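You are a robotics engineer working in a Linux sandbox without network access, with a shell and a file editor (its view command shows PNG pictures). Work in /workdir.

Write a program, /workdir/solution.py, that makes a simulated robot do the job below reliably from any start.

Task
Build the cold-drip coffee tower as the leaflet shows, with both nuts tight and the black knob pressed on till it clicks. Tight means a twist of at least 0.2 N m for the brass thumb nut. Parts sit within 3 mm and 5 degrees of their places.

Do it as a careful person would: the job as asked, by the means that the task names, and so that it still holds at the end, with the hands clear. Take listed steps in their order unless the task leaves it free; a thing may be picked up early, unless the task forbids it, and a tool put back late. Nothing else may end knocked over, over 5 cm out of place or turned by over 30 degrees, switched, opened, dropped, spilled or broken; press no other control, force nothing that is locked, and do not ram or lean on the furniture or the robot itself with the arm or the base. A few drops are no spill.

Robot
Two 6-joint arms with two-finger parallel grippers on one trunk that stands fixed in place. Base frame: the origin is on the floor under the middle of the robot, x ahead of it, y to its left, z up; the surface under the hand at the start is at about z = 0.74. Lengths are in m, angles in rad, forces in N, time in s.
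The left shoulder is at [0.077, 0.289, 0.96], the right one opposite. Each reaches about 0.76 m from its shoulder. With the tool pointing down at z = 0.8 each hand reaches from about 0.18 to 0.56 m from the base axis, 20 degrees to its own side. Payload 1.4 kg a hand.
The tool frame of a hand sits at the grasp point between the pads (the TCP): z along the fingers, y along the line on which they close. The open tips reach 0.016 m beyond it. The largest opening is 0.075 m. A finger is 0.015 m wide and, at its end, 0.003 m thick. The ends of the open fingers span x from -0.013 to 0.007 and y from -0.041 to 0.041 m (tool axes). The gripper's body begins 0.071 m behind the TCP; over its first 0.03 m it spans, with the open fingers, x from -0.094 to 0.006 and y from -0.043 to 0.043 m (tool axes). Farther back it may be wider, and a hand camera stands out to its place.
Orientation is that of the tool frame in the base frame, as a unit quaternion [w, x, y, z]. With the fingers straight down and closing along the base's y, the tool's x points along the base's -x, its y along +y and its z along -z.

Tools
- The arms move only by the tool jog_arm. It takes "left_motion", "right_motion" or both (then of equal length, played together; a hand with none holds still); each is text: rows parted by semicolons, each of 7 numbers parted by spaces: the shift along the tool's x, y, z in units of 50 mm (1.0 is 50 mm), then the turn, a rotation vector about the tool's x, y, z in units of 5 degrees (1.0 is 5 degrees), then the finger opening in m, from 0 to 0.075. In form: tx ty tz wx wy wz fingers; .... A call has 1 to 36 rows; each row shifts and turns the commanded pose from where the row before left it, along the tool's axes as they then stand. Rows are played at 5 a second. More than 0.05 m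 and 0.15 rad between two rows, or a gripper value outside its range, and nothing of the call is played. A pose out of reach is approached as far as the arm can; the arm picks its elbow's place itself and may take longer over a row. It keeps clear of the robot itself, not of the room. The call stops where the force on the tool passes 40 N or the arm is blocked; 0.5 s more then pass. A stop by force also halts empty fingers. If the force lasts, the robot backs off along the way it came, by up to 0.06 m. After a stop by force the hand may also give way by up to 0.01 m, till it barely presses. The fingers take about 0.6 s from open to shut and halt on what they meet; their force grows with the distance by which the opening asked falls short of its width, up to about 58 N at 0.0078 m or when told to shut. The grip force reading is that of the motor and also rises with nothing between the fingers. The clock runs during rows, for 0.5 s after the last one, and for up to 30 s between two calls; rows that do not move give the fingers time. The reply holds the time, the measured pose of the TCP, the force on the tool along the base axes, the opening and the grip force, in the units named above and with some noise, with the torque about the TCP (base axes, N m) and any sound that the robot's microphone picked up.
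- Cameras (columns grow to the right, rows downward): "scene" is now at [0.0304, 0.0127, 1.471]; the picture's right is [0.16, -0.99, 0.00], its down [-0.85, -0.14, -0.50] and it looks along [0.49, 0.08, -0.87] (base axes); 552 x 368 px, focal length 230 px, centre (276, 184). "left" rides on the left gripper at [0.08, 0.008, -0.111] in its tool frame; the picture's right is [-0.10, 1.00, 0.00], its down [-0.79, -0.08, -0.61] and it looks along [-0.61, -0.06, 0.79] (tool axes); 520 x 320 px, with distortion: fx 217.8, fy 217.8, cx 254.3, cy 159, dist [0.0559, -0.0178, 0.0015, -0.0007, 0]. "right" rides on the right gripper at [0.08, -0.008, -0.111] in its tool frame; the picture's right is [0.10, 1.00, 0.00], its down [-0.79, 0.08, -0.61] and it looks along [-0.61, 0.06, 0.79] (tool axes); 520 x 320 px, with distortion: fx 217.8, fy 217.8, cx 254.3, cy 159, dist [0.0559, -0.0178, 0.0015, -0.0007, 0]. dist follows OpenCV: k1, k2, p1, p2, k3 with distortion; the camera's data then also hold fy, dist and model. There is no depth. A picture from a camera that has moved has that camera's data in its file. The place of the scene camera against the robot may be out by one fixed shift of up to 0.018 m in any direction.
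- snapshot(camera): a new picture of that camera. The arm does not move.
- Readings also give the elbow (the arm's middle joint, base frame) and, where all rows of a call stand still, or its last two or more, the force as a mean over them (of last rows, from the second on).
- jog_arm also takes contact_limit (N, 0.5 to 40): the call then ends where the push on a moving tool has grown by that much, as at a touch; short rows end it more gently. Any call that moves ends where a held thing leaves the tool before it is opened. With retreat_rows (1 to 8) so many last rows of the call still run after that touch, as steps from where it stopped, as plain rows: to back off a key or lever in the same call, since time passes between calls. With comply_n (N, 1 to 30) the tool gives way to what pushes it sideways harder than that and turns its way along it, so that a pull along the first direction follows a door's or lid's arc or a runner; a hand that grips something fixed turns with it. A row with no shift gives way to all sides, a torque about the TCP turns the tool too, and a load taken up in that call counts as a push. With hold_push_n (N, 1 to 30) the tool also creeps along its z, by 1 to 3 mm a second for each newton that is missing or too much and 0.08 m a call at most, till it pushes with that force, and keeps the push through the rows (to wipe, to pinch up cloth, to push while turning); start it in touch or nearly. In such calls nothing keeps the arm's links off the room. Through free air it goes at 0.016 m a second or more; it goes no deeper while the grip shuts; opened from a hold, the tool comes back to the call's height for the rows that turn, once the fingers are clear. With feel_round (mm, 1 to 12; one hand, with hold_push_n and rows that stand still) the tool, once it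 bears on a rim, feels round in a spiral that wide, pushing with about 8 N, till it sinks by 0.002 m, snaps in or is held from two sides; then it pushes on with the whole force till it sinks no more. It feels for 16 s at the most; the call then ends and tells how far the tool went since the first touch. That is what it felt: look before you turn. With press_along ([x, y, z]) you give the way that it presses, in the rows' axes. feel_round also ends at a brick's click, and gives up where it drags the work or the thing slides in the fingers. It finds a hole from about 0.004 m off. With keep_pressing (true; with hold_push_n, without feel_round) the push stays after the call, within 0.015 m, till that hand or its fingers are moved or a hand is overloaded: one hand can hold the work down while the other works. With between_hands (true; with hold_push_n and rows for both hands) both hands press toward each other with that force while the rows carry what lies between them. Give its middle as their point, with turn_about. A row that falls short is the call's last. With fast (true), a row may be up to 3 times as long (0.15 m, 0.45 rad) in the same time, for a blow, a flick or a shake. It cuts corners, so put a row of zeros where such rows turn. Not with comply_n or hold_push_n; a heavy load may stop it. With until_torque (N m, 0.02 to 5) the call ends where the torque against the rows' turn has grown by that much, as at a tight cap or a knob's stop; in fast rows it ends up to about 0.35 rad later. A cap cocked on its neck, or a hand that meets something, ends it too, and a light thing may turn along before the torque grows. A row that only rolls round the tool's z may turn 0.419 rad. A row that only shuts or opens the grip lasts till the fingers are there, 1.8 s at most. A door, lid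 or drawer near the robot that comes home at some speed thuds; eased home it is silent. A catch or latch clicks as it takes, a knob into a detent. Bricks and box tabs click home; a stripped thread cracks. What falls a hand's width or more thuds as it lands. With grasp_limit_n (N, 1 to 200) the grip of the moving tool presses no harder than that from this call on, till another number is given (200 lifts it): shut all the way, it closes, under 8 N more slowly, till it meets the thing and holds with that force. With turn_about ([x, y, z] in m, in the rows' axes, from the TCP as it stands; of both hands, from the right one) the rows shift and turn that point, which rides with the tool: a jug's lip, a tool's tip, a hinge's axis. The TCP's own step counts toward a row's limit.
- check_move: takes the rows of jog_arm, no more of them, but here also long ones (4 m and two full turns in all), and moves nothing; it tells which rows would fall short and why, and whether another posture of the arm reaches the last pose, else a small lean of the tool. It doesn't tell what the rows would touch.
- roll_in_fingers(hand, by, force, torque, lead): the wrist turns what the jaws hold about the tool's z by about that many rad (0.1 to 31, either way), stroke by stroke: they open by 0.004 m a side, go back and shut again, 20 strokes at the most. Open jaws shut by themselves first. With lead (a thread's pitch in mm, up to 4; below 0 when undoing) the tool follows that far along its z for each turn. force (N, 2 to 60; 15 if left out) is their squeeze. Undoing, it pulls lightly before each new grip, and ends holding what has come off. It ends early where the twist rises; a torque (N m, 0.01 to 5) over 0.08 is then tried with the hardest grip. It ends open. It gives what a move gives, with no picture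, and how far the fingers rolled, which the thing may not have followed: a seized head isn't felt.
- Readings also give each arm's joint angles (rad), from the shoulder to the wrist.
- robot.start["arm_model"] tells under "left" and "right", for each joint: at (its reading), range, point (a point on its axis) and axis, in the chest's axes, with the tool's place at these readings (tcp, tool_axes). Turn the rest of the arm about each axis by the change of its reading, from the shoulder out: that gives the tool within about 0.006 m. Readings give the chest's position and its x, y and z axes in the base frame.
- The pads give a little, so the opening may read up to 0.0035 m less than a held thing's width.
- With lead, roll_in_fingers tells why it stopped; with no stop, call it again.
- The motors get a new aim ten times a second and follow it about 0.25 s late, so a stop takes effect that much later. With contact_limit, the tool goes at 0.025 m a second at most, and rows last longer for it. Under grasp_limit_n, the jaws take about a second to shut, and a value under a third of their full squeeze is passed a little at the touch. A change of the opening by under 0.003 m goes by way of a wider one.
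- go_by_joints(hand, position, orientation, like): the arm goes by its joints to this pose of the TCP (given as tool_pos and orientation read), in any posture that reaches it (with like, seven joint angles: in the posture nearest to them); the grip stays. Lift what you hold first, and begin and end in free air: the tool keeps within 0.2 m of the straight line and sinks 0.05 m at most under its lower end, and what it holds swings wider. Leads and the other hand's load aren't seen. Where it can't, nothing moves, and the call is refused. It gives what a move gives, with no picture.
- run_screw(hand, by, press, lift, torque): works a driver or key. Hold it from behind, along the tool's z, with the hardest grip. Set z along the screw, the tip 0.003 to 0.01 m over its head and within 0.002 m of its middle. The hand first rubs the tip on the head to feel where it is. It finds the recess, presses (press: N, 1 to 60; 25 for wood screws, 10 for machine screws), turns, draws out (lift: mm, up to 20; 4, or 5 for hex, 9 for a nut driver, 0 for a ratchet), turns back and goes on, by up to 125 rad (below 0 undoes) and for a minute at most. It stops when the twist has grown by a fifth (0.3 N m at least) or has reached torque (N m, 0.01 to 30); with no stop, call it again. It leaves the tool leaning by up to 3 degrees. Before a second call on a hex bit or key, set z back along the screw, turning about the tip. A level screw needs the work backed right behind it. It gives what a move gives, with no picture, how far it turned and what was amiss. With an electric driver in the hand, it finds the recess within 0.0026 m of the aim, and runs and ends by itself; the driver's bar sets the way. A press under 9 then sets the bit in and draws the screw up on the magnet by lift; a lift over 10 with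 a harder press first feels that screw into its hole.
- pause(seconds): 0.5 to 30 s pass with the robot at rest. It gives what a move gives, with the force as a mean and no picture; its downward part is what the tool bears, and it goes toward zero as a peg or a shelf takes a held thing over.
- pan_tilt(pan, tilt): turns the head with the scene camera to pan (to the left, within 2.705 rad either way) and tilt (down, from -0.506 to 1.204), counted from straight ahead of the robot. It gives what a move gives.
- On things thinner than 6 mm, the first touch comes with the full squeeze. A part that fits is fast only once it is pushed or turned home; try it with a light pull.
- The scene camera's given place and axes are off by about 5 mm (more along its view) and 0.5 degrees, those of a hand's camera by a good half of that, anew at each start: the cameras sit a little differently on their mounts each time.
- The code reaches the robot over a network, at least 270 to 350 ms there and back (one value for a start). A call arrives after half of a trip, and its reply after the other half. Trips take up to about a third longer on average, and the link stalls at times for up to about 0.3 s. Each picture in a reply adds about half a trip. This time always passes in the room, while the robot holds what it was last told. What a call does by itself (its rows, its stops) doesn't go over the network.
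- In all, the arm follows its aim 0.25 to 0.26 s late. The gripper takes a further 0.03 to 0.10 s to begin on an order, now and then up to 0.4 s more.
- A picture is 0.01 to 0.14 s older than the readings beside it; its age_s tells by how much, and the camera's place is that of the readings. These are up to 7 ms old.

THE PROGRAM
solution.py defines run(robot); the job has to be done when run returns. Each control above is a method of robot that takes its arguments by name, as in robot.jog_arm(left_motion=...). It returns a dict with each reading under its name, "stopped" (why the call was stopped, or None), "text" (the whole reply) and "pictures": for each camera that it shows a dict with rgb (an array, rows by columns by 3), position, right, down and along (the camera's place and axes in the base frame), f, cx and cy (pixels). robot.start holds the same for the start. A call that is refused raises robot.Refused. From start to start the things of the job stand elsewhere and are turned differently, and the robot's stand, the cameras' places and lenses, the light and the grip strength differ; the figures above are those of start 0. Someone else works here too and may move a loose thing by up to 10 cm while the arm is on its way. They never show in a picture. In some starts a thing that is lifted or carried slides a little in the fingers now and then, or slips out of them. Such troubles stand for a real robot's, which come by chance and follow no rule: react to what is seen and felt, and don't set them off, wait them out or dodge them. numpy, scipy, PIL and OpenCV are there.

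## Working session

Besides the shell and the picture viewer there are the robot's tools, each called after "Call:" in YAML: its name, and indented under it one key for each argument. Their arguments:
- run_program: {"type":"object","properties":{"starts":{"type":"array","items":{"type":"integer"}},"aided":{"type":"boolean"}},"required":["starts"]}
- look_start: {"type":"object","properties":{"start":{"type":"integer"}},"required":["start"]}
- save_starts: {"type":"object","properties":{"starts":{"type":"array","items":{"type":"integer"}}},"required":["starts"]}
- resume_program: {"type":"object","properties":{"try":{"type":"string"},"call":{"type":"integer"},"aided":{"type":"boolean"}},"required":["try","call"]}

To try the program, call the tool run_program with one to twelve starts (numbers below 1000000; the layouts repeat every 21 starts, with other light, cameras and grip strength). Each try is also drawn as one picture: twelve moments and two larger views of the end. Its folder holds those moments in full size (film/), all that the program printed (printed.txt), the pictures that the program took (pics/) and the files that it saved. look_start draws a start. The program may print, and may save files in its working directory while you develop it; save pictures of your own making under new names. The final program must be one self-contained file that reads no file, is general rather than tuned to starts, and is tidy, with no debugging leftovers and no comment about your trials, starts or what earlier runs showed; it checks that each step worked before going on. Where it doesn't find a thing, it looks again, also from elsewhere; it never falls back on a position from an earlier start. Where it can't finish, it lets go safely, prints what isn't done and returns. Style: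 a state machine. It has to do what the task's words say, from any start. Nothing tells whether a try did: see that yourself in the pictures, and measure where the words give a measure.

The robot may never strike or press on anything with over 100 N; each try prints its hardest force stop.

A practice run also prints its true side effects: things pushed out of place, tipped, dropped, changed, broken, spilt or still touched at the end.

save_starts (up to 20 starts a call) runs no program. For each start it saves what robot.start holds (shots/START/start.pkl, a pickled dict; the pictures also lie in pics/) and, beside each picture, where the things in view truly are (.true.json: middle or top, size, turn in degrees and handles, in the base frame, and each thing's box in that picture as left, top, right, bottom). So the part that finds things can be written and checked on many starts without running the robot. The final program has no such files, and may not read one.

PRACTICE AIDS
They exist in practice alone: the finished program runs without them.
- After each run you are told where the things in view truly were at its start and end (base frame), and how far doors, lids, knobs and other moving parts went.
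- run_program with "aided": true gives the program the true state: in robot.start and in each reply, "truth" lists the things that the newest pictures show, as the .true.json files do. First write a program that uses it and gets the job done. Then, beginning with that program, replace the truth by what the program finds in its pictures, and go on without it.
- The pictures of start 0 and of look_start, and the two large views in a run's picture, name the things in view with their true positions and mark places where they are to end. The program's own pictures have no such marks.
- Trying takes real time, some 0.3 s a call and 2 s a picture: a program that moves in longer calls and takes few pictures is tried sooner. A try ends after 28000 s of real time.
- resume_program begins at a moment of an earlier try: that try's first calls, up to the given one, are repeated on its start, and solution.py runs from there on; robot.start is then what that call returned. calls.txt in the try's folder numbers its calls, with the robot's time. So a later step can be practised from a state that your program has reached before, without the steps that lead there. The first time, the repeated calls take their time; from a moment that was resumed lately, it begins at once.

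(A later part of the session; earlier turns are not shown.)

```bash
cd /workdir/dev; python3 show.py 041_start58 0-26; sed -n 260,755p ../src/k_build.py
```

```text
        pose = Pose(self.seat().p + unit(astray) * min(norm(astray), 0.003) + height * UP, turn(2, self.world.pose(body).yaw))
        sigma = spread(0.002, 2e-4, 1e-3, 0.01) if job.spot else spread(0.0015, 0.002, 0.04, 0.01)
        self.world.put(body, parent, self.world.pose(parent).inverse() @ pose, sigma)
        self.arm.friction.forget(0.005)
        job.body = body

    # -- states: finding and choosing

    def survey(self):
        """Seeks the parts whose place is unknown, from several places, and from others each time."""
        eyes, world, views, seen = self.eyes, self.world, [], {}
        sought, first = [body for body in world.bodies if not body.known], not self.base.known
        for arm in self.arms.values():
            arm.anchor()
            if not first:
                self.park(arm)
                arm.fingers(OPEN)
        for poses in SURVEY:
            for hand, arm in self.arms.items():
                arm.visit(poses[hand].shifted(world.rng.uniform(-0.06, 0.06, 3) * [1, 1, 0] * bool(self.surveys)))
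            new = [eyes.picture(camera) for camera in ([*SIDE] if views else ["scene", *SIDE])]
            if first and not views:
                eyes.seek(new[:1], first)
            eyes.study(new)
            views += new
            for body in sought:
                seen[body] = seen.get(body, []) + eyes.seen.get(body, [])
        for body in sought:
            body.known = body.known and fit_of(seen[body]) >= 0.5
        eyes.seek(views, first)
        self.surveys += 1
        return self.choose

    def choose(self):
        """Plans the next step of the leaflet, unless a part that is already on needs to be set right."""
        self.plan = None
        if self.setbacks >= PATIENCE:
            return self.let_go
        job = self.strayed()
        if job:
            note("STRAYED", job.name, job.body.pose.p / MM)
            job.done, job.body.built, job.visits, self.plan = False, False, job.visits + 1, job.plan
            self.park(self.helper)
            return self.revisit
        job = next((job for job in self.jobs if not job.done), None)
        if job is None:
            return self.withdraw
        parts = [body for body in self.world.present() if body.kind == job.kind and not body.built]
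        if len(parts) < sum(other.kind == job.kind and not other.done for other in self.jobs) and (not parts or self.setbacks < 2):
            self.setbacks += 1
            return self.survey
        self.plan = best_plan(self.world, job, self.seat(job), parts, self.failed) if self.base.known else None
        if self.plan is None:
            self.setbacks += 2
            return self.survey
        note("PLAN", self.job.name, self.plan.hand, round(self.plan.pitch / DEG), self.plan.take_cost, self.plan.cost, round(self.plan.take_yaw / DEG), round(self.plan.leave_yaw / DEG), round(self.plan.sweep / DEG))
        self.park(self.helper)
        return self.approach

    # -- states: taking a part to its seat

    def approach(self):
        """Looks at the part from well above, then from just over it."""
        arm, eyes, body = self.arm, self.eyes, self.body
        self.go(arm, lookout(self.world, arm.hand, self.taking(self.clearing() + 0.004)))
        arm.anchor()
        arm.fingers(self.job.grip.opening)
        eyes.moved, settled = [], self.replans >= 3
        eyes.look(arm.hand, "scene")
        if (settled or not eyes.moved) and not eyes.amiss(body):
            self.go(arm, self.taking(self.clearing() + 0.004))
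            eyes.look(arm.hand)
        note("approach", eyes.fit(body))
        self.replans = self.replans + 1 if eyes.moved and not settled else 0
        if self.replans:
            return self.choose
        if eyes.amiss(body) and (body.parent is None or eyes.fit(body) < 0.25):
            body.known, body.decoys = False, body.decoys[-1:] + [self.point]
            raise Trouble(f"the {body.kind} is not where it was")
        return self.grasp

    def grasp(self):
        """Takes the part and lifts it, a little away from the wall if it stands by it."""
        table, pose = self.world.table, self.world.pose(self.body)
        if pose.p[2] < TABLE_Z + 0.003 and not lying(pose):
            self.plan.origin = standing(*pose.p[:2], pose.yaw)
        self.close_in()
        away = max(radius_of(self.body) + 0.005 - table.wall_gap(self.point), 0) * self.body.round
        self.arm.glide(self.arm.tool.shifted(self.job.grip.lift * UP - min(away, 0.005) * table.pose.R[:, 1]))
        return self.lay if lying(self.seat()) else self.carry

    def lay(self):
        """Lays a fallen part down again with its new heading."""
        arm, goal = self.arm, self.plan.tool(self.seat(), self.plan.leave_yaw)
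        self.go(arm, goal.shifted(0.015 * UP))
        arm.press(arm.line(goal, pace=0.004), self.point, [0, 0, 0])
        arm.fingers(self.job.grip.opening)
        self.world.put(self.body, None, self.seat(), spread(0.006, 2e-4, 1e-3, 0.1))
        self.setbacks += 1
        self.lift_off(self.clearing(arm.tool))
        return self.check

    def carry(self):
        """Brings the part near its seat, looks how it lies in the fingers, and takes it over the seat."""
        arm, hover = self.arm, self.job.clear + HOVER
        self.suit()
        rest = self.go(arm, self.carrying(hover), short_of=0.012)
        self.watch(*rest[::len(rest.p) // 3 + 1])
        self.world.loosen(self.body, SLIDE)
        self.look()
        note("carry", self.eyes.fit(self.body), self.offset() / MM, self.body.pose.p / MM, self.world.pose(self.body).tilt / DEG)
        self.suit()
        if way(arm.tool, self.carrying(hover)) > 0.008:
            self.go(arm, self.carrying(hover))
            self.world.loosen(self.body, SLIDE)
        self.entered, self.pecks = False, 0
        return self.align

    def align(self):
        """Sets the wrist so that a dip of the shoulder alone takes the part through the mouth of its seat."""
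        arm, job = self.arm, self.job
        for _ in range(2):
            arm.glide(self.carrying(job.entry + 0.005), pace=0.004)
            self.look()
            if way(arm.tool, self.carrying(self.offset()[2])) < 0.007 and norm(self.offset()[:2]) < 0.003:
                break
            self.suit()
        aside = turn(2, 2.4 * self.pecks)[:, 0] * 0.0008 * max(self.pecks - 1, 0) ** 0.6
        for _ in range(8):
            swing = None if self.body.round else wrap(self.seat().yaw - self.world.pose(self.body).yaw, np.pi)
            steps = arm.trim(self.point, job.entry * UP - self.offset() + aside, swing)
            dip = jacobian(arm.hand, arm.q, self.point)[2, 1]
            height = -steps[1] * dip
            note("align", self.eyes.fit(self.body), self.offset() / MM, self.world.pose(self.body).tilt / DEG, steps / MM,
                 self.world.doubt(self.body, self.base, self.point) / MM)
            steps[1] = 0 if 0.002 < height < 0.008 else (0.004 - height) / dip
            steps[abs(steps) < [0, 0, 0, 0.0025, 0.0028, 0.006]] = 0
            if not steps.any():
                break
            arm.drive([arm.q + steps])
        return self.enter

    def enter(self):
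        """Dips the part into the mouth of its seat; where it lands on the rim instead, it is aimed anew."""
        arm, job = self.arm, self.job
        dip = jacobian(arm.hand, arm.q, self.point)[2, 1]
        step = (job.entry - 0.004 - self.offset()[2]) / dip * np.eye(6)[1]
        arm.heard = ""
        arm.press(arm.q + np.outer(np.arange(1, 6) / 5, step), self.point, [0, 0, 0], rest=1)
        note("enter", self.offset() / MM - [0, 0, job.entry / MM], arm.reading("wrist_force"))
        depth = max(job.entry - 0.008, 0)
        for force in (1.5, 3.0):
            if self.offset()[2] < depth + job.grip.drop + 0.0015 and (depth or force > 2):
                break
            arm.press(arm.line(self.carrying(depth), pace=0.003), self.point, -force * UP)
            note("press", self.offset() / MM - [0, 0, job.entry / MM], arm.reading("wrist_force"))
        self.touched()
        self.entered = self.offset()[2] < max(job.entry - (0.005 if job.entry > 0.015 else 0.0025), self.landing())
        if not self.entered and not (job.kind == "knob" and arm.clicked):
            return self.peck
        if not job.fast:
            return self.thread if job.kind == "nut" else self.click
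        return self.slide if job.on_rods else self.lower if depth else self.centre

    def peck(self):
        """Lifts the part off the rim for another try, now and then seen from another side."""
        self.pecks += 1
        if self.pecks > 6:
            raise Trouble(f"the {self.job.name} does not go in")
        self.arm.glide(self.arm.tool.shifted(max(self.job.entry + 0.005 - self.offset()[2], 0.005) * UP))
        self.entered = False
        if self.pecks % 2 == 0:
            self.watch(elsewhere=True)
            self.touched()
        return self.align

    def slide(self):
        """Lets a part down its rods in short stages; where it catches, as on the step under the thread, it is stirred."""
        arm, height, catches = self.arm, self.job.entry - STAGE, 0
        while height > 0:
            arm.press(arm.line(self.carrying(height)), self.point, [0, 0, 0], rest=1)
            note("stage", (self.offset() - height * UP) / MM, height / MM, arm.reading("wrist_force"))
            if self.offset()[2] < height + 0.0055:
                height -= STAGE
                continue
            catches += 1
            if catches > 7:
                return self.peck if self.offset()[2] > self.job.entry - 0.012 else self.release
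            if catches % 3:
                self.stir(self.offset()[2])
            else:
                arm.press(arm.line(self.carrying(self.offset()[2] + 0.005)), self.point, [0, 0, 0])
                self.touched()
                self.world.loosen(self.body, 2 * SLIDE)
                self.look()
                self.suit()
                note("EASE", self.offset() / MM, self.world.pose(self.body).tilt / DEG, self.eyes.fit(self.body))
        return self.lower

    def lower(self):
        """Lets the part down to its seat, stirring it where it catches; the last bit of a rod it may slide alone."""
        arm = self.arm
        way_down = self.carrying(min(self.offset()[2], 0.006)), self.carrying(0.002)
        arm.press(arm.line(*way_down, pace=0.007), self.point, [0, 0, 0], rest=2)
        note("lower", self.offset() / MM, arm.reading("wrist_force"))
        for force in (2.0, 3.0, 4.5):
            goal = self.carrying(max(self.offset()[2] - 0.006, 0))
            stir = 0.0015 * turn(2, np.arange(1, 17) * np.pi / 4)[..., 0] if force > 2 else np.zeros((2, 3))
            arm.press(arm.readings(goal.shifted(stir)), self.point, -force * UP)
            note("lower2", self.offset() / MM, arm.reading("wrist_force"))
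            if self.offset()[2] < (0.013 if self.job.on_rods else 0.002):
                return self.centre
            self.touched()
        self.look()
        return self.release if self.offset()[2] < min(0.015, self.job.entry - 0.01) else self.peck

    def centre(self):
        """Brings a part that has play in its seat to the middle of it."""
        if self.job.play:
            self.look()
            for _ in range(5):
                miss = -self.offset() * [1, 1, 0]
                note("centre", self.offset() / MM)
                if norm(miss) < 0.0008:
                    break
                self.arm.drive([self.arm.q + self.arm.trim(self.point, miss + max(0.0005 - self.offset()[2], 0) * UP)])
        return self.release

    def release(self):
        """Opens the fingers as far as there is room, and lifts them off the part."""
        arm, body, job = self.arm, self.body, self.job
        hold, rise = arm.tool.inverse() @ self.world.pose(body), self.clearing(arm.tool)
        arm.fingers(self.widest(arm.tool))
        note("release", arm.opening / MM, arm.width / MM)
        if arm.held:
            self.hand_over(0)
        self.touched()
        self.lift_off(max(rise, self.clearing(arm.tool)))
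        if job.grip.width > 0.04 and Room(self.world, arm.hand, [body]).gap(stack([arm.tool]), arm.shape())[0] < 0.008:
            arm.fingers(0.02)
            if arm.width > job.grip.width - 0.005:
                self.world.put(body, arm.hand, hold, IN_HAND)
                job.body = None
                arm.fingers(job.grip.shut, job.grip.force)
                raise Trouble(f"the {job.name} has come up with the fingers")
        return self.check

    def check(self):
        """Looks whether the part sits at its place."""
        body, job, eyes = self.body, self.job, self.eyes
        self.look()
        if job.spot:
            return self.choose
        for other in [job] + self.loose_jobs():
            if eyes.amiss(other.body):
                eyes.refit(other.body)
        note("CHECK", job.name, eyes.fit(body), (body.pose.p - job.place) / MM, body.pose.tilt / DEG, eyes.fit(*self.world.family(self.base)))
        if (eyes.amiss(body) and eyes.fit(body) < 0.25) if body.lost_at is None else (eyes.fit(body) or 0) < 0.45:
            body.known, job.body, body.lost_at = False, None, self.point + job.clear * UP
            raise Trouble(f"the {job.name} is not at its place")
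        job.doubtful = not self.seated()
        if not job.fast or job.doubtful and self.setbacks < 3:
            raise Trouble(f"the {job.name} does not sit right")
        job.done, job.plan, body.built, self.setbacks = True, self.plan, True, 0
        print(f"{job.name}: seated at {self.world.time:.0f} s, {norm(body.pose.p - job.place) / MM:.1f} mm"
              f" and {body.pose.tilt / DEG:.1f} degrees from its place")
        middle = body.pose.outward(height_of(body) / 2 * UP[None])[0] - job.place
        share = 1 if job in self.loose_jobs() else 0.3
        self.world.put(body, self.base, Pose(job.place + share * middle * [1, 1, 0], turn(2, body.pose.yaw)),
                       spread(6e-4, 3e-4, 2e-3, 4e-3))
        return self.choose

    # -- states: the nuts and the knob

    def swing(self):
        """The hand's angle about the nut's rod, from the middle of its sweep."""
        return wrap((self.arm.tool @ self.plan.hold.inverse()).yaw - self.plan.leave_yaw)

    def on_arc(self, angles):
        """Joint readings around the nut; the fingers reach deeper down it while it is still high."""
        frame = Pose(self.seat().p + max(self.offset()[2] - 0.0025, 0.001) * UP)
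        return self.arm.readings(self.plan.tool(frame, self.plan.leave_yaw + angles))

    def arc(self, end, pace=0.11):
        """Joint readings that swing the hand about the nut's rod to this angle, starting and ending gently."""
        angles = np.linspace(self.swing(), end, 40)
        steps = np.maximum(abs(np.diff(self.on_arc(angles), axis=0)).max(1), 0.8 * abs(np.diff(angles)))
        rows = np.arange(int(steps.sum() / pace) + 3) + 0.5
        shares = np.cumsum(np.minimum(np.minimum(rows, rows[::-1]), 2.5))
        return self.on_arc(np.interp(shares / shares[-1] * steps.sum(), np.r_[0, np.cumsum(steps)], angles))

    def thread(self):
        """Lets the nut down to the start of the thread."""
        arm = self.arm
        arm.press(arm.line(self.carrying(self.offset()[2] - 0.002), pace=0.003), self.point, -2 * UP)
        self.look()
        height = self.offset()[2]
        note("thread", self.offset() / MM, self.plan.sweep / DEG)
        if height > THREAD_LENGTH + 0.004:
            return self.peck
        arm.fingers(NUT_SPAN)
        self.hand_over(height)
        self.world.put(self.body, self.base, Pose(self.job.place + height * UP), spread(3e-4, 0.002, 0.01, 1e-3))
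        self.strokes = 0
        return self.wind

    def look_at_nut(self):
        self.touched()
        self.world.loosen(self.body, spread(2e-4, 6e-4, 0.004, 0))
        self.look()
        note("LOOK", self.strokes, self.eyes.fit(self.body), self.offset() / MM, self.world.pose(self.base).p[:2] / MM, self.world.pose(self.base).yaw / DEG)

    def wind(self):
        """One stroke with a light grip: back with the fingers open, then on with the nut until it resists."""
        arm, body, sweep = self.arm, self.body, self.plan.sweep
        arm.drive(self.arc(sweep, pace=0.13), NUT_SPAN)
        arm.anchor()
        if self.strokes % 3 == 0 or self.offset()[2] < 0.0018 and self.strokes % 2:
            self.look_at_nut()
        height, self.strokes = self.offset()[2], self.strokes + 1
        if self.strokes * sweep > 45:
            raise Trouble("the nut does not go down")
        near = height < 0.002
        options = {"grasp_limit_n": 16, "until_torque": 0.1} if near else {"grasp_limit_n": 8}
        push = 1.5 * (height > 0.006) + 0.7 * near
        try:
            free = arm.press(self.arc(-sweep, pace=0.08 if near else 0.11), self.point, -push * UP, rest=1, opening=0, **options)
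        except Slipped:
            note("slipped")
            return self.tighten
        note("stroke", free, arm.reading("torque")[2] * 100, self.swing() / DEG, arm.width / MM)
        if abs(arm.width - self.job.grip.width) > 0.005:
            raise Trouble("the fingers missed the nut")
        body.pose = body.pose.shifted(-min(THREAD_LEAD * (sweep - self.swing()) / (2 * np.pi), max(height, 0)) * UP)
        resists = not free or near and arm.reading("torque")[2] > 0.14
        return self.tighten if resists or height < 0.001 and self.strokes % 3 == 0 else self.wind

    def twist_on(self, angle, load):
        """Turns the hand a little about the rod against a load; tells the wrist's twist and what load the joints' lag shows."""
        arm, q = self.arm, self.arm.q
        ahead = np.diff(self.on_arc(self.swing() + np.array([0.05, -0.05])), axis=0)[0] / 0.1
        push = arm.load(self.point, -3 * UP * arm.gripping, -load * UP)
        arm.play([arm.friction.aim(q + angle * ahead, np.sign(ahead) * (abs(ahead) > 0.1)) + push] * 2)
        note("TW", load, self.swing() / DEG, arm.reading("torque") * 100, arm.reading("wrist_force"), ahead * 10, (arm.q - q) / MM, arm.width / MM)
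        return arm.reading("torque")[2], np.clip(load + STIFFNESS * (q + angle * ahead - arm.q) @ ahead, 0, 0.65)

    def tighten(self):
        """Turns the nut on with a firm grip until the wrist's twist is well over what it reads with open fingers."""
        arm, job, span = self.arm, self.job, min(0.5, self.plan.sweep)
        arm.fingers(NUT_SPAN)
        arm.anchor()
        arm.drive(self.arc(span + 0.2))
        self.look_at_nut()
        arm.drive(self.arc(span + 0.08))
        tare = np.clip(np.mean([self.twist_on(0.025, 0)[0] for _ in range(3)][1:]), 0.09, 0.25)
        arm.fingers(0, 45)
        met, twist, load, strained = [(tare, 0.1)] * 2, 0, 0.1, 0
        while not job.fast and len(met) < 60 and self.swing() > -span:
            if abs(arm.width - job.grip.width) > 0.005:
                raise Trouble("the fingers missed the nut")
            before = self.swing()
            met.append(self.twist_on(0.035 if twist < 0.12 else 0.02, load))
            twist, load = np.mean(met[-3:], 0) - [tare, 0]
            strained += (before - self.swing()) * (twist > ENOUGH)
            job.fast = twist > TIGHT or twist > ENOUGH and strained > 0.25
        note("TARE", tare)
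        if job.fast:
            print(f"{job.name}: tightened with {twist:.2f} N m")
        arm.fingers(NUT_SPAN)
        self.look_at_nut()
        return self.release if job.fast else self.wind

    def click(self):
        """Presses the knob on, harder and harder, until it clicks."""
        arm = self.arm
        home = arm.line(self.carrying(0.002), pace=0.003)[-1]
        for force in (3, 6, 10, 14, 19):
            if not arm.clicked:
                arm.play([arm.friction.aim(home) + arm.load(self.point, -force * UP)] * 3)
                note("CLICK", force, self.offset() / MM, arm.reading("wrist_force"))
        arm.play([arm.friction.aim(arm.q)] * 2)
        self.touched()
        if not arm.clicked:
            self.world.loosen(self.body, 2 * SLIDE)
            self.look()
        self.job.fast = arm.clicked or self.offset()[2] < 0.001
        print("knob: " + ("clicked" if arm.clicked else "no click was heard"))
        return self.release if self.job.fast else self.peck

    # -- states: after a setback, and at the end

    def recover(self):
        """Finds out what the hands still hold, and goes on from there."""
        for arm in self.arms.values():
            arm.anchor()
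        if self.plan is None:
            return self.choose
        arm, body, job = self.arm, self.body, self.job
        if self.blocked:
            self.world.loosen(self.base, spread(0.004, 0, 0, 0.04))
            self.look()
        over_seat = self.entered or norm(self.offset()[:2]) < 0.008 and not lying(self.seat())
        if arm.held and arm.gripping:
            self.world.loosen(body, 3 * SLIDE)
            if lying(self.seat()):
                return self.lay
            if self.blocked and self.entered and job.on_rods and job.fast:
                return self.release
            if over_seat and self.offset()[2] < job.clear + 0.004:
                arm.glide(arm.tool.shifted((job.clear + 0.01 - self.offset()[2]) * UP))
            return self.put_down if self.blocked or self.failed.count(self.plan) > 1 or self.setbacks >= PATIENCE else self.carry
        if arm.held:
            body.lost_at = self.point
            if over_seat:
                self.hand_over(np.clip(self.offset()[2], 0, THREAD_LENGTH) * (job.kind == "nut"))
            else:
                self.world.put(body, None, self.world.pose(body), IN_HAND)
                body.known = False
        elif self.blocked and arm.width > HEMMED and arm.opening > HEMMED:
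            arm.narrow()
        elif arm.gripping:
            arm.fingers(job.grip.opening if job.grip.inside else min(arm.width + 0.008, OPEN))
        return self.revisit if job.body and self.setbacks < PATIENCE else self.choose

    def revisit(self):
        """Comes back to a part that is on the tower but not yet as it should be."""
        arm, job = self.arm, self.job
        self.plan.take_yaw, self.strokes = self.plan.leave_yaw, 0
        self.go(arm, self.taking(self.clearing() + 0.004))
        self.watch()
        self.touched()
        self.world.loosen(self.body, spread(0.002, 0.003, 0.05, 0))
        self.look()
        note("revisit", self.eyes.fit(self.body), self.offset() / MM, self.body.pose.tilt / DEG)
        if job.spot or self.eyes.amiss(self.body) or self.seated() and (not job.visits or norm(self.offset()[:2]) < 0.0014):
            return self.check
        if job.kind == "nut":
            arm.fingers(NUT_SPAN)
            arm.glide(self.taking())
            return self.wind
        level = job.fast and self.level()
        arm.fingers(job.grip.opening / 2)
        arm.fingers(self.widest(self.taking()))
        self.close_in()
        job.body, self.entered = None, level
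        return self.centre if level and job.play else self.peck

    def put_down(self):
        """Sets the held part on a free spot, so that it can be taken another way."""
        plan, yaw = self.plan, (self.arm.tool @ self.plan.hold.inverse()).yaw
        take = Take(self.body, plan.hand, plan.pitch, plan.hold, np.array([yaw]), np.zeros(1))
        options = aside_plans(self.world, self.body, [take], plan.origin)
        if not options:
            raise Trouble(f"there is no room to put the {self.body.kind} down")
        tried = [other.job.spot.p for other in self.failed if other.job.spot]
        self.plan = min(options, key=lambda option: option.cost + 10 * sum(norm(option.job.spot.p - p) < 0.02 for p in tried))
        self.plan.origin = plan.origin
        self.park(self.helper)
        return self.carry

    def let_go(self):
        """Lowers whatever a hand still holds until it bears on something, and leaves it there."""
        for arm in self.arms.values():
            if arm.gripping:
                arm.anchor()
                down = arm.tool.shifted(min(TABLE_Z + 0.016 - arm.tool.p[2], 0) * UP)
                if arm.held:
                    arm.play(arm.aims(arm.line(down, pace=0.005))[0], contact_limit=5)
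                    self.world.put(arm.held, None, self.world.pose(arm.held), IN_HAND)
                arm.fingers(0.004 if arm.opening > arm.width else min(arm.width + 0.012, OPEN))
        return self.withdraw

    def withdraw(self):
        """Takes both hands clear and has a last look at the tower."""
        for arm in self.arms.values():
            self.park(arm)
        self.eyes.look("scene", *SIDE)
        return self.report

    def report(self):
        undone = [job.name for job in self.jobs if not job.done or job.doubtful
                  or job.play and job.kind != "filter" and norm(job.body.pose.p[:2]) > 0.003]
        note("FINAL", *[(job.name, job.body.pose.p[:2] / MM) for job in self.loose_jobs()])
        if undone:
            print("Not done: " + ", ".join(undone))
        elif self.eyes.amiss(*self.world.family(self.base)):
            print("All parts were seated, but the last pictures do not show the tower as it should be.")
        else:
            print("The tower is built, both nuts are tight and the knob is pressed home.")


def run(robot):
    builder = Builder(robot)
    state = builder.survey
    while state:
        state = builder.step(state)
```

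View /workdir/tmp/a.png

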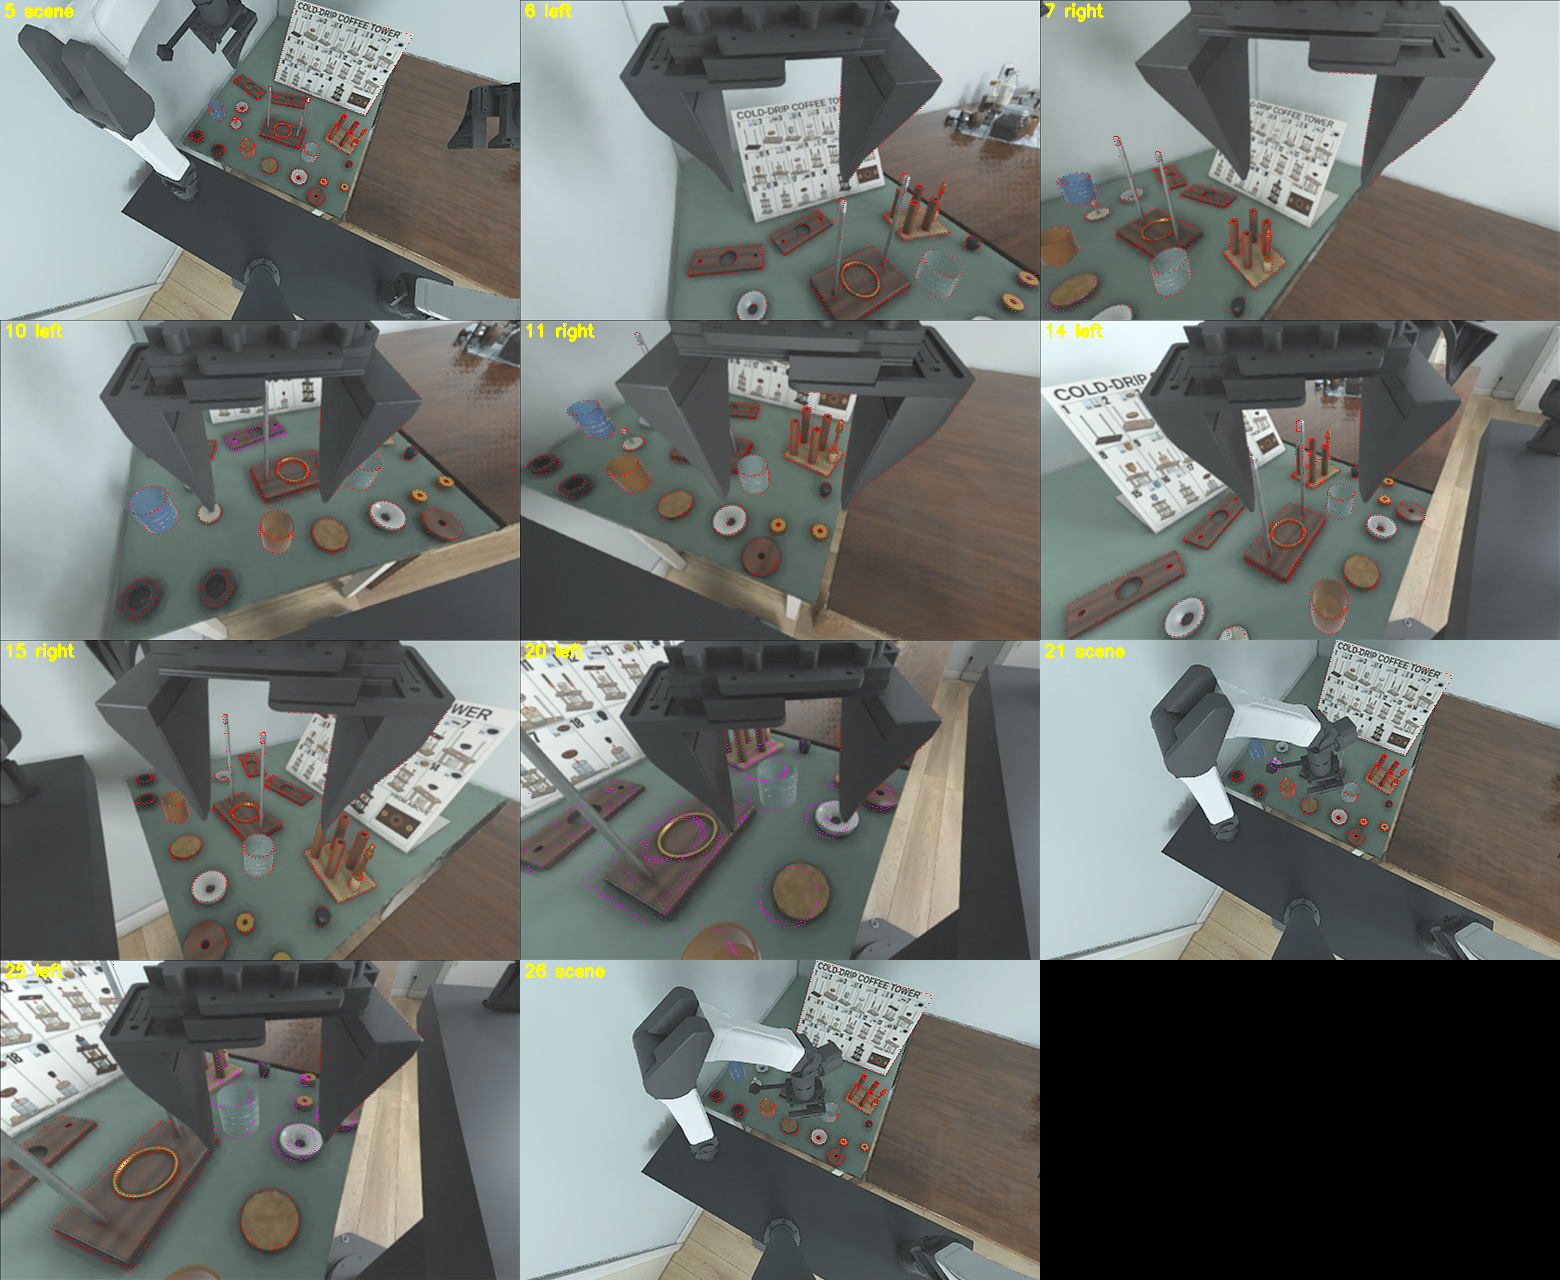

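```bash
cd /workdir/dev; cat st.py harness.py; ls ../runs/041_start58/state | head -12; sed -n 1,30p ../runs/041_start58/calls.txt | cut -c1-200; grep -c . ../runs/041_start58/log.txt
```

```text
"""offline loading of state dumps"""
import S,pickle,glob,time
from S import *
np.set_printoptions(precision=2,suppress=True,linewidth=200)
def load(run,call,state='*'):
    path=sorted(glob.glob('/workdir/runs/%s*/state/%04d_%s.pkl'%(run,call,state)))[0]
    class U(pickle.Unpickler):
        def persistent_load(s,i): return {'c':vars(S),'s':SHAPES,'g':GRIPS}[i[0]][i[1]]
    b=U(open(path,'rb')).load()
    return b


import pickle, time, traceback, os, sys
np.set_printoptions(precision=1, suppress=True, linewidth=200)
class Tap:
    def __init__(s, robot):
        s.t0 = time.time()
        s.r, s.start, s.Refused, s.calls, s.time, s.rec = robot, robot.start, robot.Refused, 0, 0, [('start', {}, robot.start)]
    def __getattr__(s, name):
        f = getattr(s.r, name)
        def g(**kw):
            if s.time > 3900 or time.time() - s.t0 > 4800: raise SystemExit('dev guard')
            r = f(**kw); s.calls += 1; s.time = r.get('time', s.time)
            s.rec.append((name, kw, {k: v for k, v in r.items() if k != 'pictures'}))
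            if 'text' in r and name != 'snapshot':
                odd = [l for l in r['text'].split('\n') if not l.startswith(('left_', 'right_', 'time', 'chest', 'head', 'left joints', 'right joints'))]
                odd = [l for l in odd if not l.startswith(('stops so far', 'stopped in'))]
                if odd: note('REPLY', odd)
            return r
        return g
TAP = None
def note(*words):
    f = lambda w: '%.2f' % w if isinstance(w, (float, np.floating)) else str(w)
    with open('drive.txt' if words[0] == 'DRIVE' else 'log.txt', 'a') as out: out.write('%d %.0f ' % (TAP.calls, TAP.time) + ' '.join(map(f, words)) + '\n')
_see = World.see
def see(w, v, only=None):
    res = _see(w, v, only)
    if only: return res
    dots = {}
    for b, s in res.items(): dots[(b.kind, b.slot)] = (v.project(w.pose(b).outward(s.X)).astype(np.float32), s.fit)
    os.makedirs('see', exist_ok=True)
    pickle.dump((v.camera, cv2.imencode('.png', v.rgb)[1], dots), open('see/%04d_%s.pkl' % (v.number, v.camera), 'wb'))
    return res
World.see = see
_view = World.view
def view(w, camera, picture):
    v = _view(w, camera, picture); v.number = TAP.calls; v.picture = picture; return v
World.view = view
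def dump(b, state):
    e = b.eyes; keep = b.robot, e.views, e.seen; b.robot = e.robot = None; e.views, e.seen = [], {}
    for a in b.arms.values(): a.robot = None; a.reply = {k: v for k, v in a.reply.items() if k not in ('pictures', 'truth')}
    os.makedirs('state', exist_ok=True)
    import io
    class P(pickle.Pickler):
        def persistent_id(s, o):
            if isinstance(o, type) and o.__name__ in globals() and globals()[o.__name__] is o and o.__module__ == __name__: return ('c', o.__name__)
            if isinstance(o, list) and o and hasattr(o[0], 'solid'):
                for k, v in SHAPES.items():
                    if v is o: return ('s', k)
            if isinstance(o, Grip): return ('g', next(k for k, v in GRIPS.items() if v is o)) if o in GRIPS.values() else None
    P(open('state/%04d_%s.pkl' % (TAP.calls, state), 'wb')).dump(b)
    b.robot, e.views, e.seen = keep; e.robot = b.robot
    for a in b.arms.values(): a.robot = b.robot
def load(path, robot):
    class U(pickle.Unpickler):
        def persistent_load(s, i): return {'c': globals(), 's': SHAPES, 'g': GRIPS}[i[0]][i[1]]
    b = U(open(path, 'rb')).load(); b.robot = b.eyes.robot = robot
    for a in b.arms.values(): a.robot = robot
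    for a in b.world.arms.values():
        f = Joints('left' if a is b.world.arms['left'] else 'right')
        for x, y in zip(a.fingers + [a.palm], f.fingers + [f.palm]): x.pieces = y.pieces
    for job, new in [(j, n) for j in b.jobs for n in leaflet_jobs() if n.name == j.name]: job.__dict__.update({**new.__dict__, **{k: v for k, v in job.__dict__.items() if k not in ('place', 'entry', 'grip', 'host')}})
    return b
def begin(robot):
    global TAP
    TAP = Tap(robot)
    if RESUME:
        import glob
        path = sorted(glob.glob('/workdir/runs/%s/state/%04d_%s.pkl' % RESUME))[0]; TAP.calls = RESUME[1]
        b = load(path, TAP); return b, getattr(b, path[:-4].split('/')[-1][5:])
    b = Builder(TAP); return b, b.survey
def run(robot):
    b, state = begin(robot); t = time.time()
    try:
        state = PREPARE(b) or state
        while state:
            if state.__name__ != 'wind' or b.strokes % 6 == 0: dump(b, state.__name__)
            if UNTIL(b, state.__name__): break
            state = b.step(state) if hasattr(b, 'step') else state()
    except (Exception, SystemExit):
        dump(b, 'failed'); note(traceback.format_exc()); print(traceback.format_exc().split('\n')[-2][:200])
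    finally:
        note('END real %.0f cpu %.0f' % (time.time() - t, time.process_time())); pickle.dump(TAP.rec[1:], open('rec.pkl', 'wb'))
RESUME = None
UNTIL = lambda b, state: False
PREPARE = lambda b: None
0000_survey.pkl
0015_choose.pkl
0016_approach.pkl
0021_approach.pkl
0021_choose.pkl
0026_approach.pkl
0026_choose.pkl
0033_approach.pkl
0033_choose.pkl
0040_grasp.pkl
0043_recover.pkl
0045_choose.pkl
1 0.9 s go_by_joints
2 2.0 s go_by_joints
3 5.3 s jog_arm
4 9.1 s jog_arm
5 9.5 s snapshot
6 10.0 s snapshot
7 10.6 s snapshot
8 16.9 s jog_arm
9 20.6 s jog_arm
10 20.9 s snapshot
11 21.5 s snapshot
12 25.4 s jog_arm
13 28.6 s jog_arm
14 28.9 s snapshot
15 29.5 s snapshot
16 37.5 s jog_arm
17 40.8 s jog_arm
18 41.9 s go_by_joints
19 43.2 s jog_arm
20 43.5 s snapshot
21 44.1 s snapshot
22 49.5 s jog_arm
23 50.5 s go_by_joints
24 51.8 s jog_arm
25 52.1 s snapshot
26 52.7 s snapshot
27 57.8 s jog_arm
28 58.9 s go_by_joints
29 60.1 s jog_arm
30 60.5 s snapshot
628
```

```bash
cd /workdir; grep -n "SETBACK\|PLAN\|MOVED\|CHECK" runs/041_start62/log.txt | cut -c1-170 | tail -70; cat runs/041_start62/printed.txt
```

```text
19:15 29 PLAN cork mat left -15 0.65 3.57 -48 -1 0
34:45 103 CHECK cork mat 0.86 [ 0.3 -0.7 -0.5] 0.96 0.69
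35:45 103 PLAN carafe left 60 0.55 1.82 -54 -2 0
56:86 193 CHECK carafe 0.59 [0.  0.1 0.1] 0.42 0.65
57:86 193 PLAN funnel lid left -10 0.88 3.15 -30 -1 0
75:121 276 CHECK funnel lid 0.82 [-0.4 -0.3  0.2] 0.23 0.79
76:121 276 PLAN lower pillar 1 right 60 0.23 1.34 6 -1 0
84:135 321 SETBACK carry the right hand has lost its hold 
86:155 356 PLAN lower pillar 1 left 60 0.17 1.27 -78 -1 0
120:204 465 MOVED pillar [1. 0. 0.] 0.65
121:204 465 CHECK lower pillar 1 0.67 [ 0.  -0.8 -0. ] 2.85 0.69
122:204 465 PLAN lower pillar 2 left 60 0.18 1.31 -24 -1 0
124:212 489 SETBACK approach the pillar is not where it was 
126:231 524 PLAN lower pillar 2 left 60 0.27 1.41 -84 -1 0
158:268 613 CHECK lower pillar 2 0.68 [-1.4 -0.9 -0.2] 0.69 0.50
159:268 613 PLAN lower shelf left 20 0.48 0.78 0 -12 0
190:310 715 CHECK lower shelf 0.62 [ 0.5  0.2 -0.3] 0.36 0.66
191:310 715 PLAN lower collar left 35 1.06 1.73 84 -1 0
215:344 795 CHECK lower collar 0.65 [ 1.  -0.1  0.1] 0.57 0.71
216:344 795 PLAN amber cylinder left 20 0.17 0.39 -42 -85 0
226:361 843 MOVED rack [-3.6  0.1 -0. ] 0.67
242:378 869 CHECK amber cylinder 0.58 [ 1.1  1.6 -0.3] 0.76 0.75
243:378 869 PLAN filter disc left 20 0.55 0.90 -12 -1 0
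269:410 942 CHECK filter disc 0.45 [1.4 0.6 0.6] 1.49 0.64
270:410 942 PLAN drip dish right 45 0.14 0.57 72 -1 0
294:451 1029 CHECK drip dish 0.66 [-0.   0.2  0.2] 0.57 0.62
308:473 1078 MOVED pillar [ -3.3 -10.6   0. ] 0.59
309:473 1078 CHECK amber cylinder 0.64 [ 0.5  1.4 -0.9] 1.55 0.75
310:473 1078 PLAN upper pillar 1 right 65 0.22 1.46 -3 -1 0
314:480 1097 SETBACK approach the pillar is not where it was 
cork mat: seated at 103 s, 0.9 mm and 1.0 degrees from its place
carafe: seated at 193 s, 0.1 mm and 0.4 degrees from its place
funnel lid: seated at 276 s, 0.5 mm and 0.2 degrees from its place
Setback in state carry: the right hand has lost its hold
lower pillar 1: seated at 465 s, 0.8 mm and 2.8 degrees from its place
Setback in state approach: the pillar is not where it was
lower pillar 2: seated at 613 s, 1.7 mm and 0.7 degrees from its place
lower shelf: seated at 715 s, 0.6 mm and 0.4 degrees from its place
lower collar: seated at 795 s, 1.1 mm and 0.6 degrees from its place
amber cylinder: seated at 869 s, 1.9 mm and 0.8 degrees from its place
filter disc: seated at 942 s, 1.6 mm and 1.5 degrees from its place
drip dish: seated at 1029 s, 0.3 mm and 0.6 degrees from its place
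amber cylinder: seated at 1078 s, 1.8 mm and 1.6 degrees from its place
Setback in state approach: the pillar is not where it was
Not done: upper pillar 1, upper pillar 2, upper shelf, nut 1, nut 2, upper collar, water flask, needle, wooden lid, knob
```

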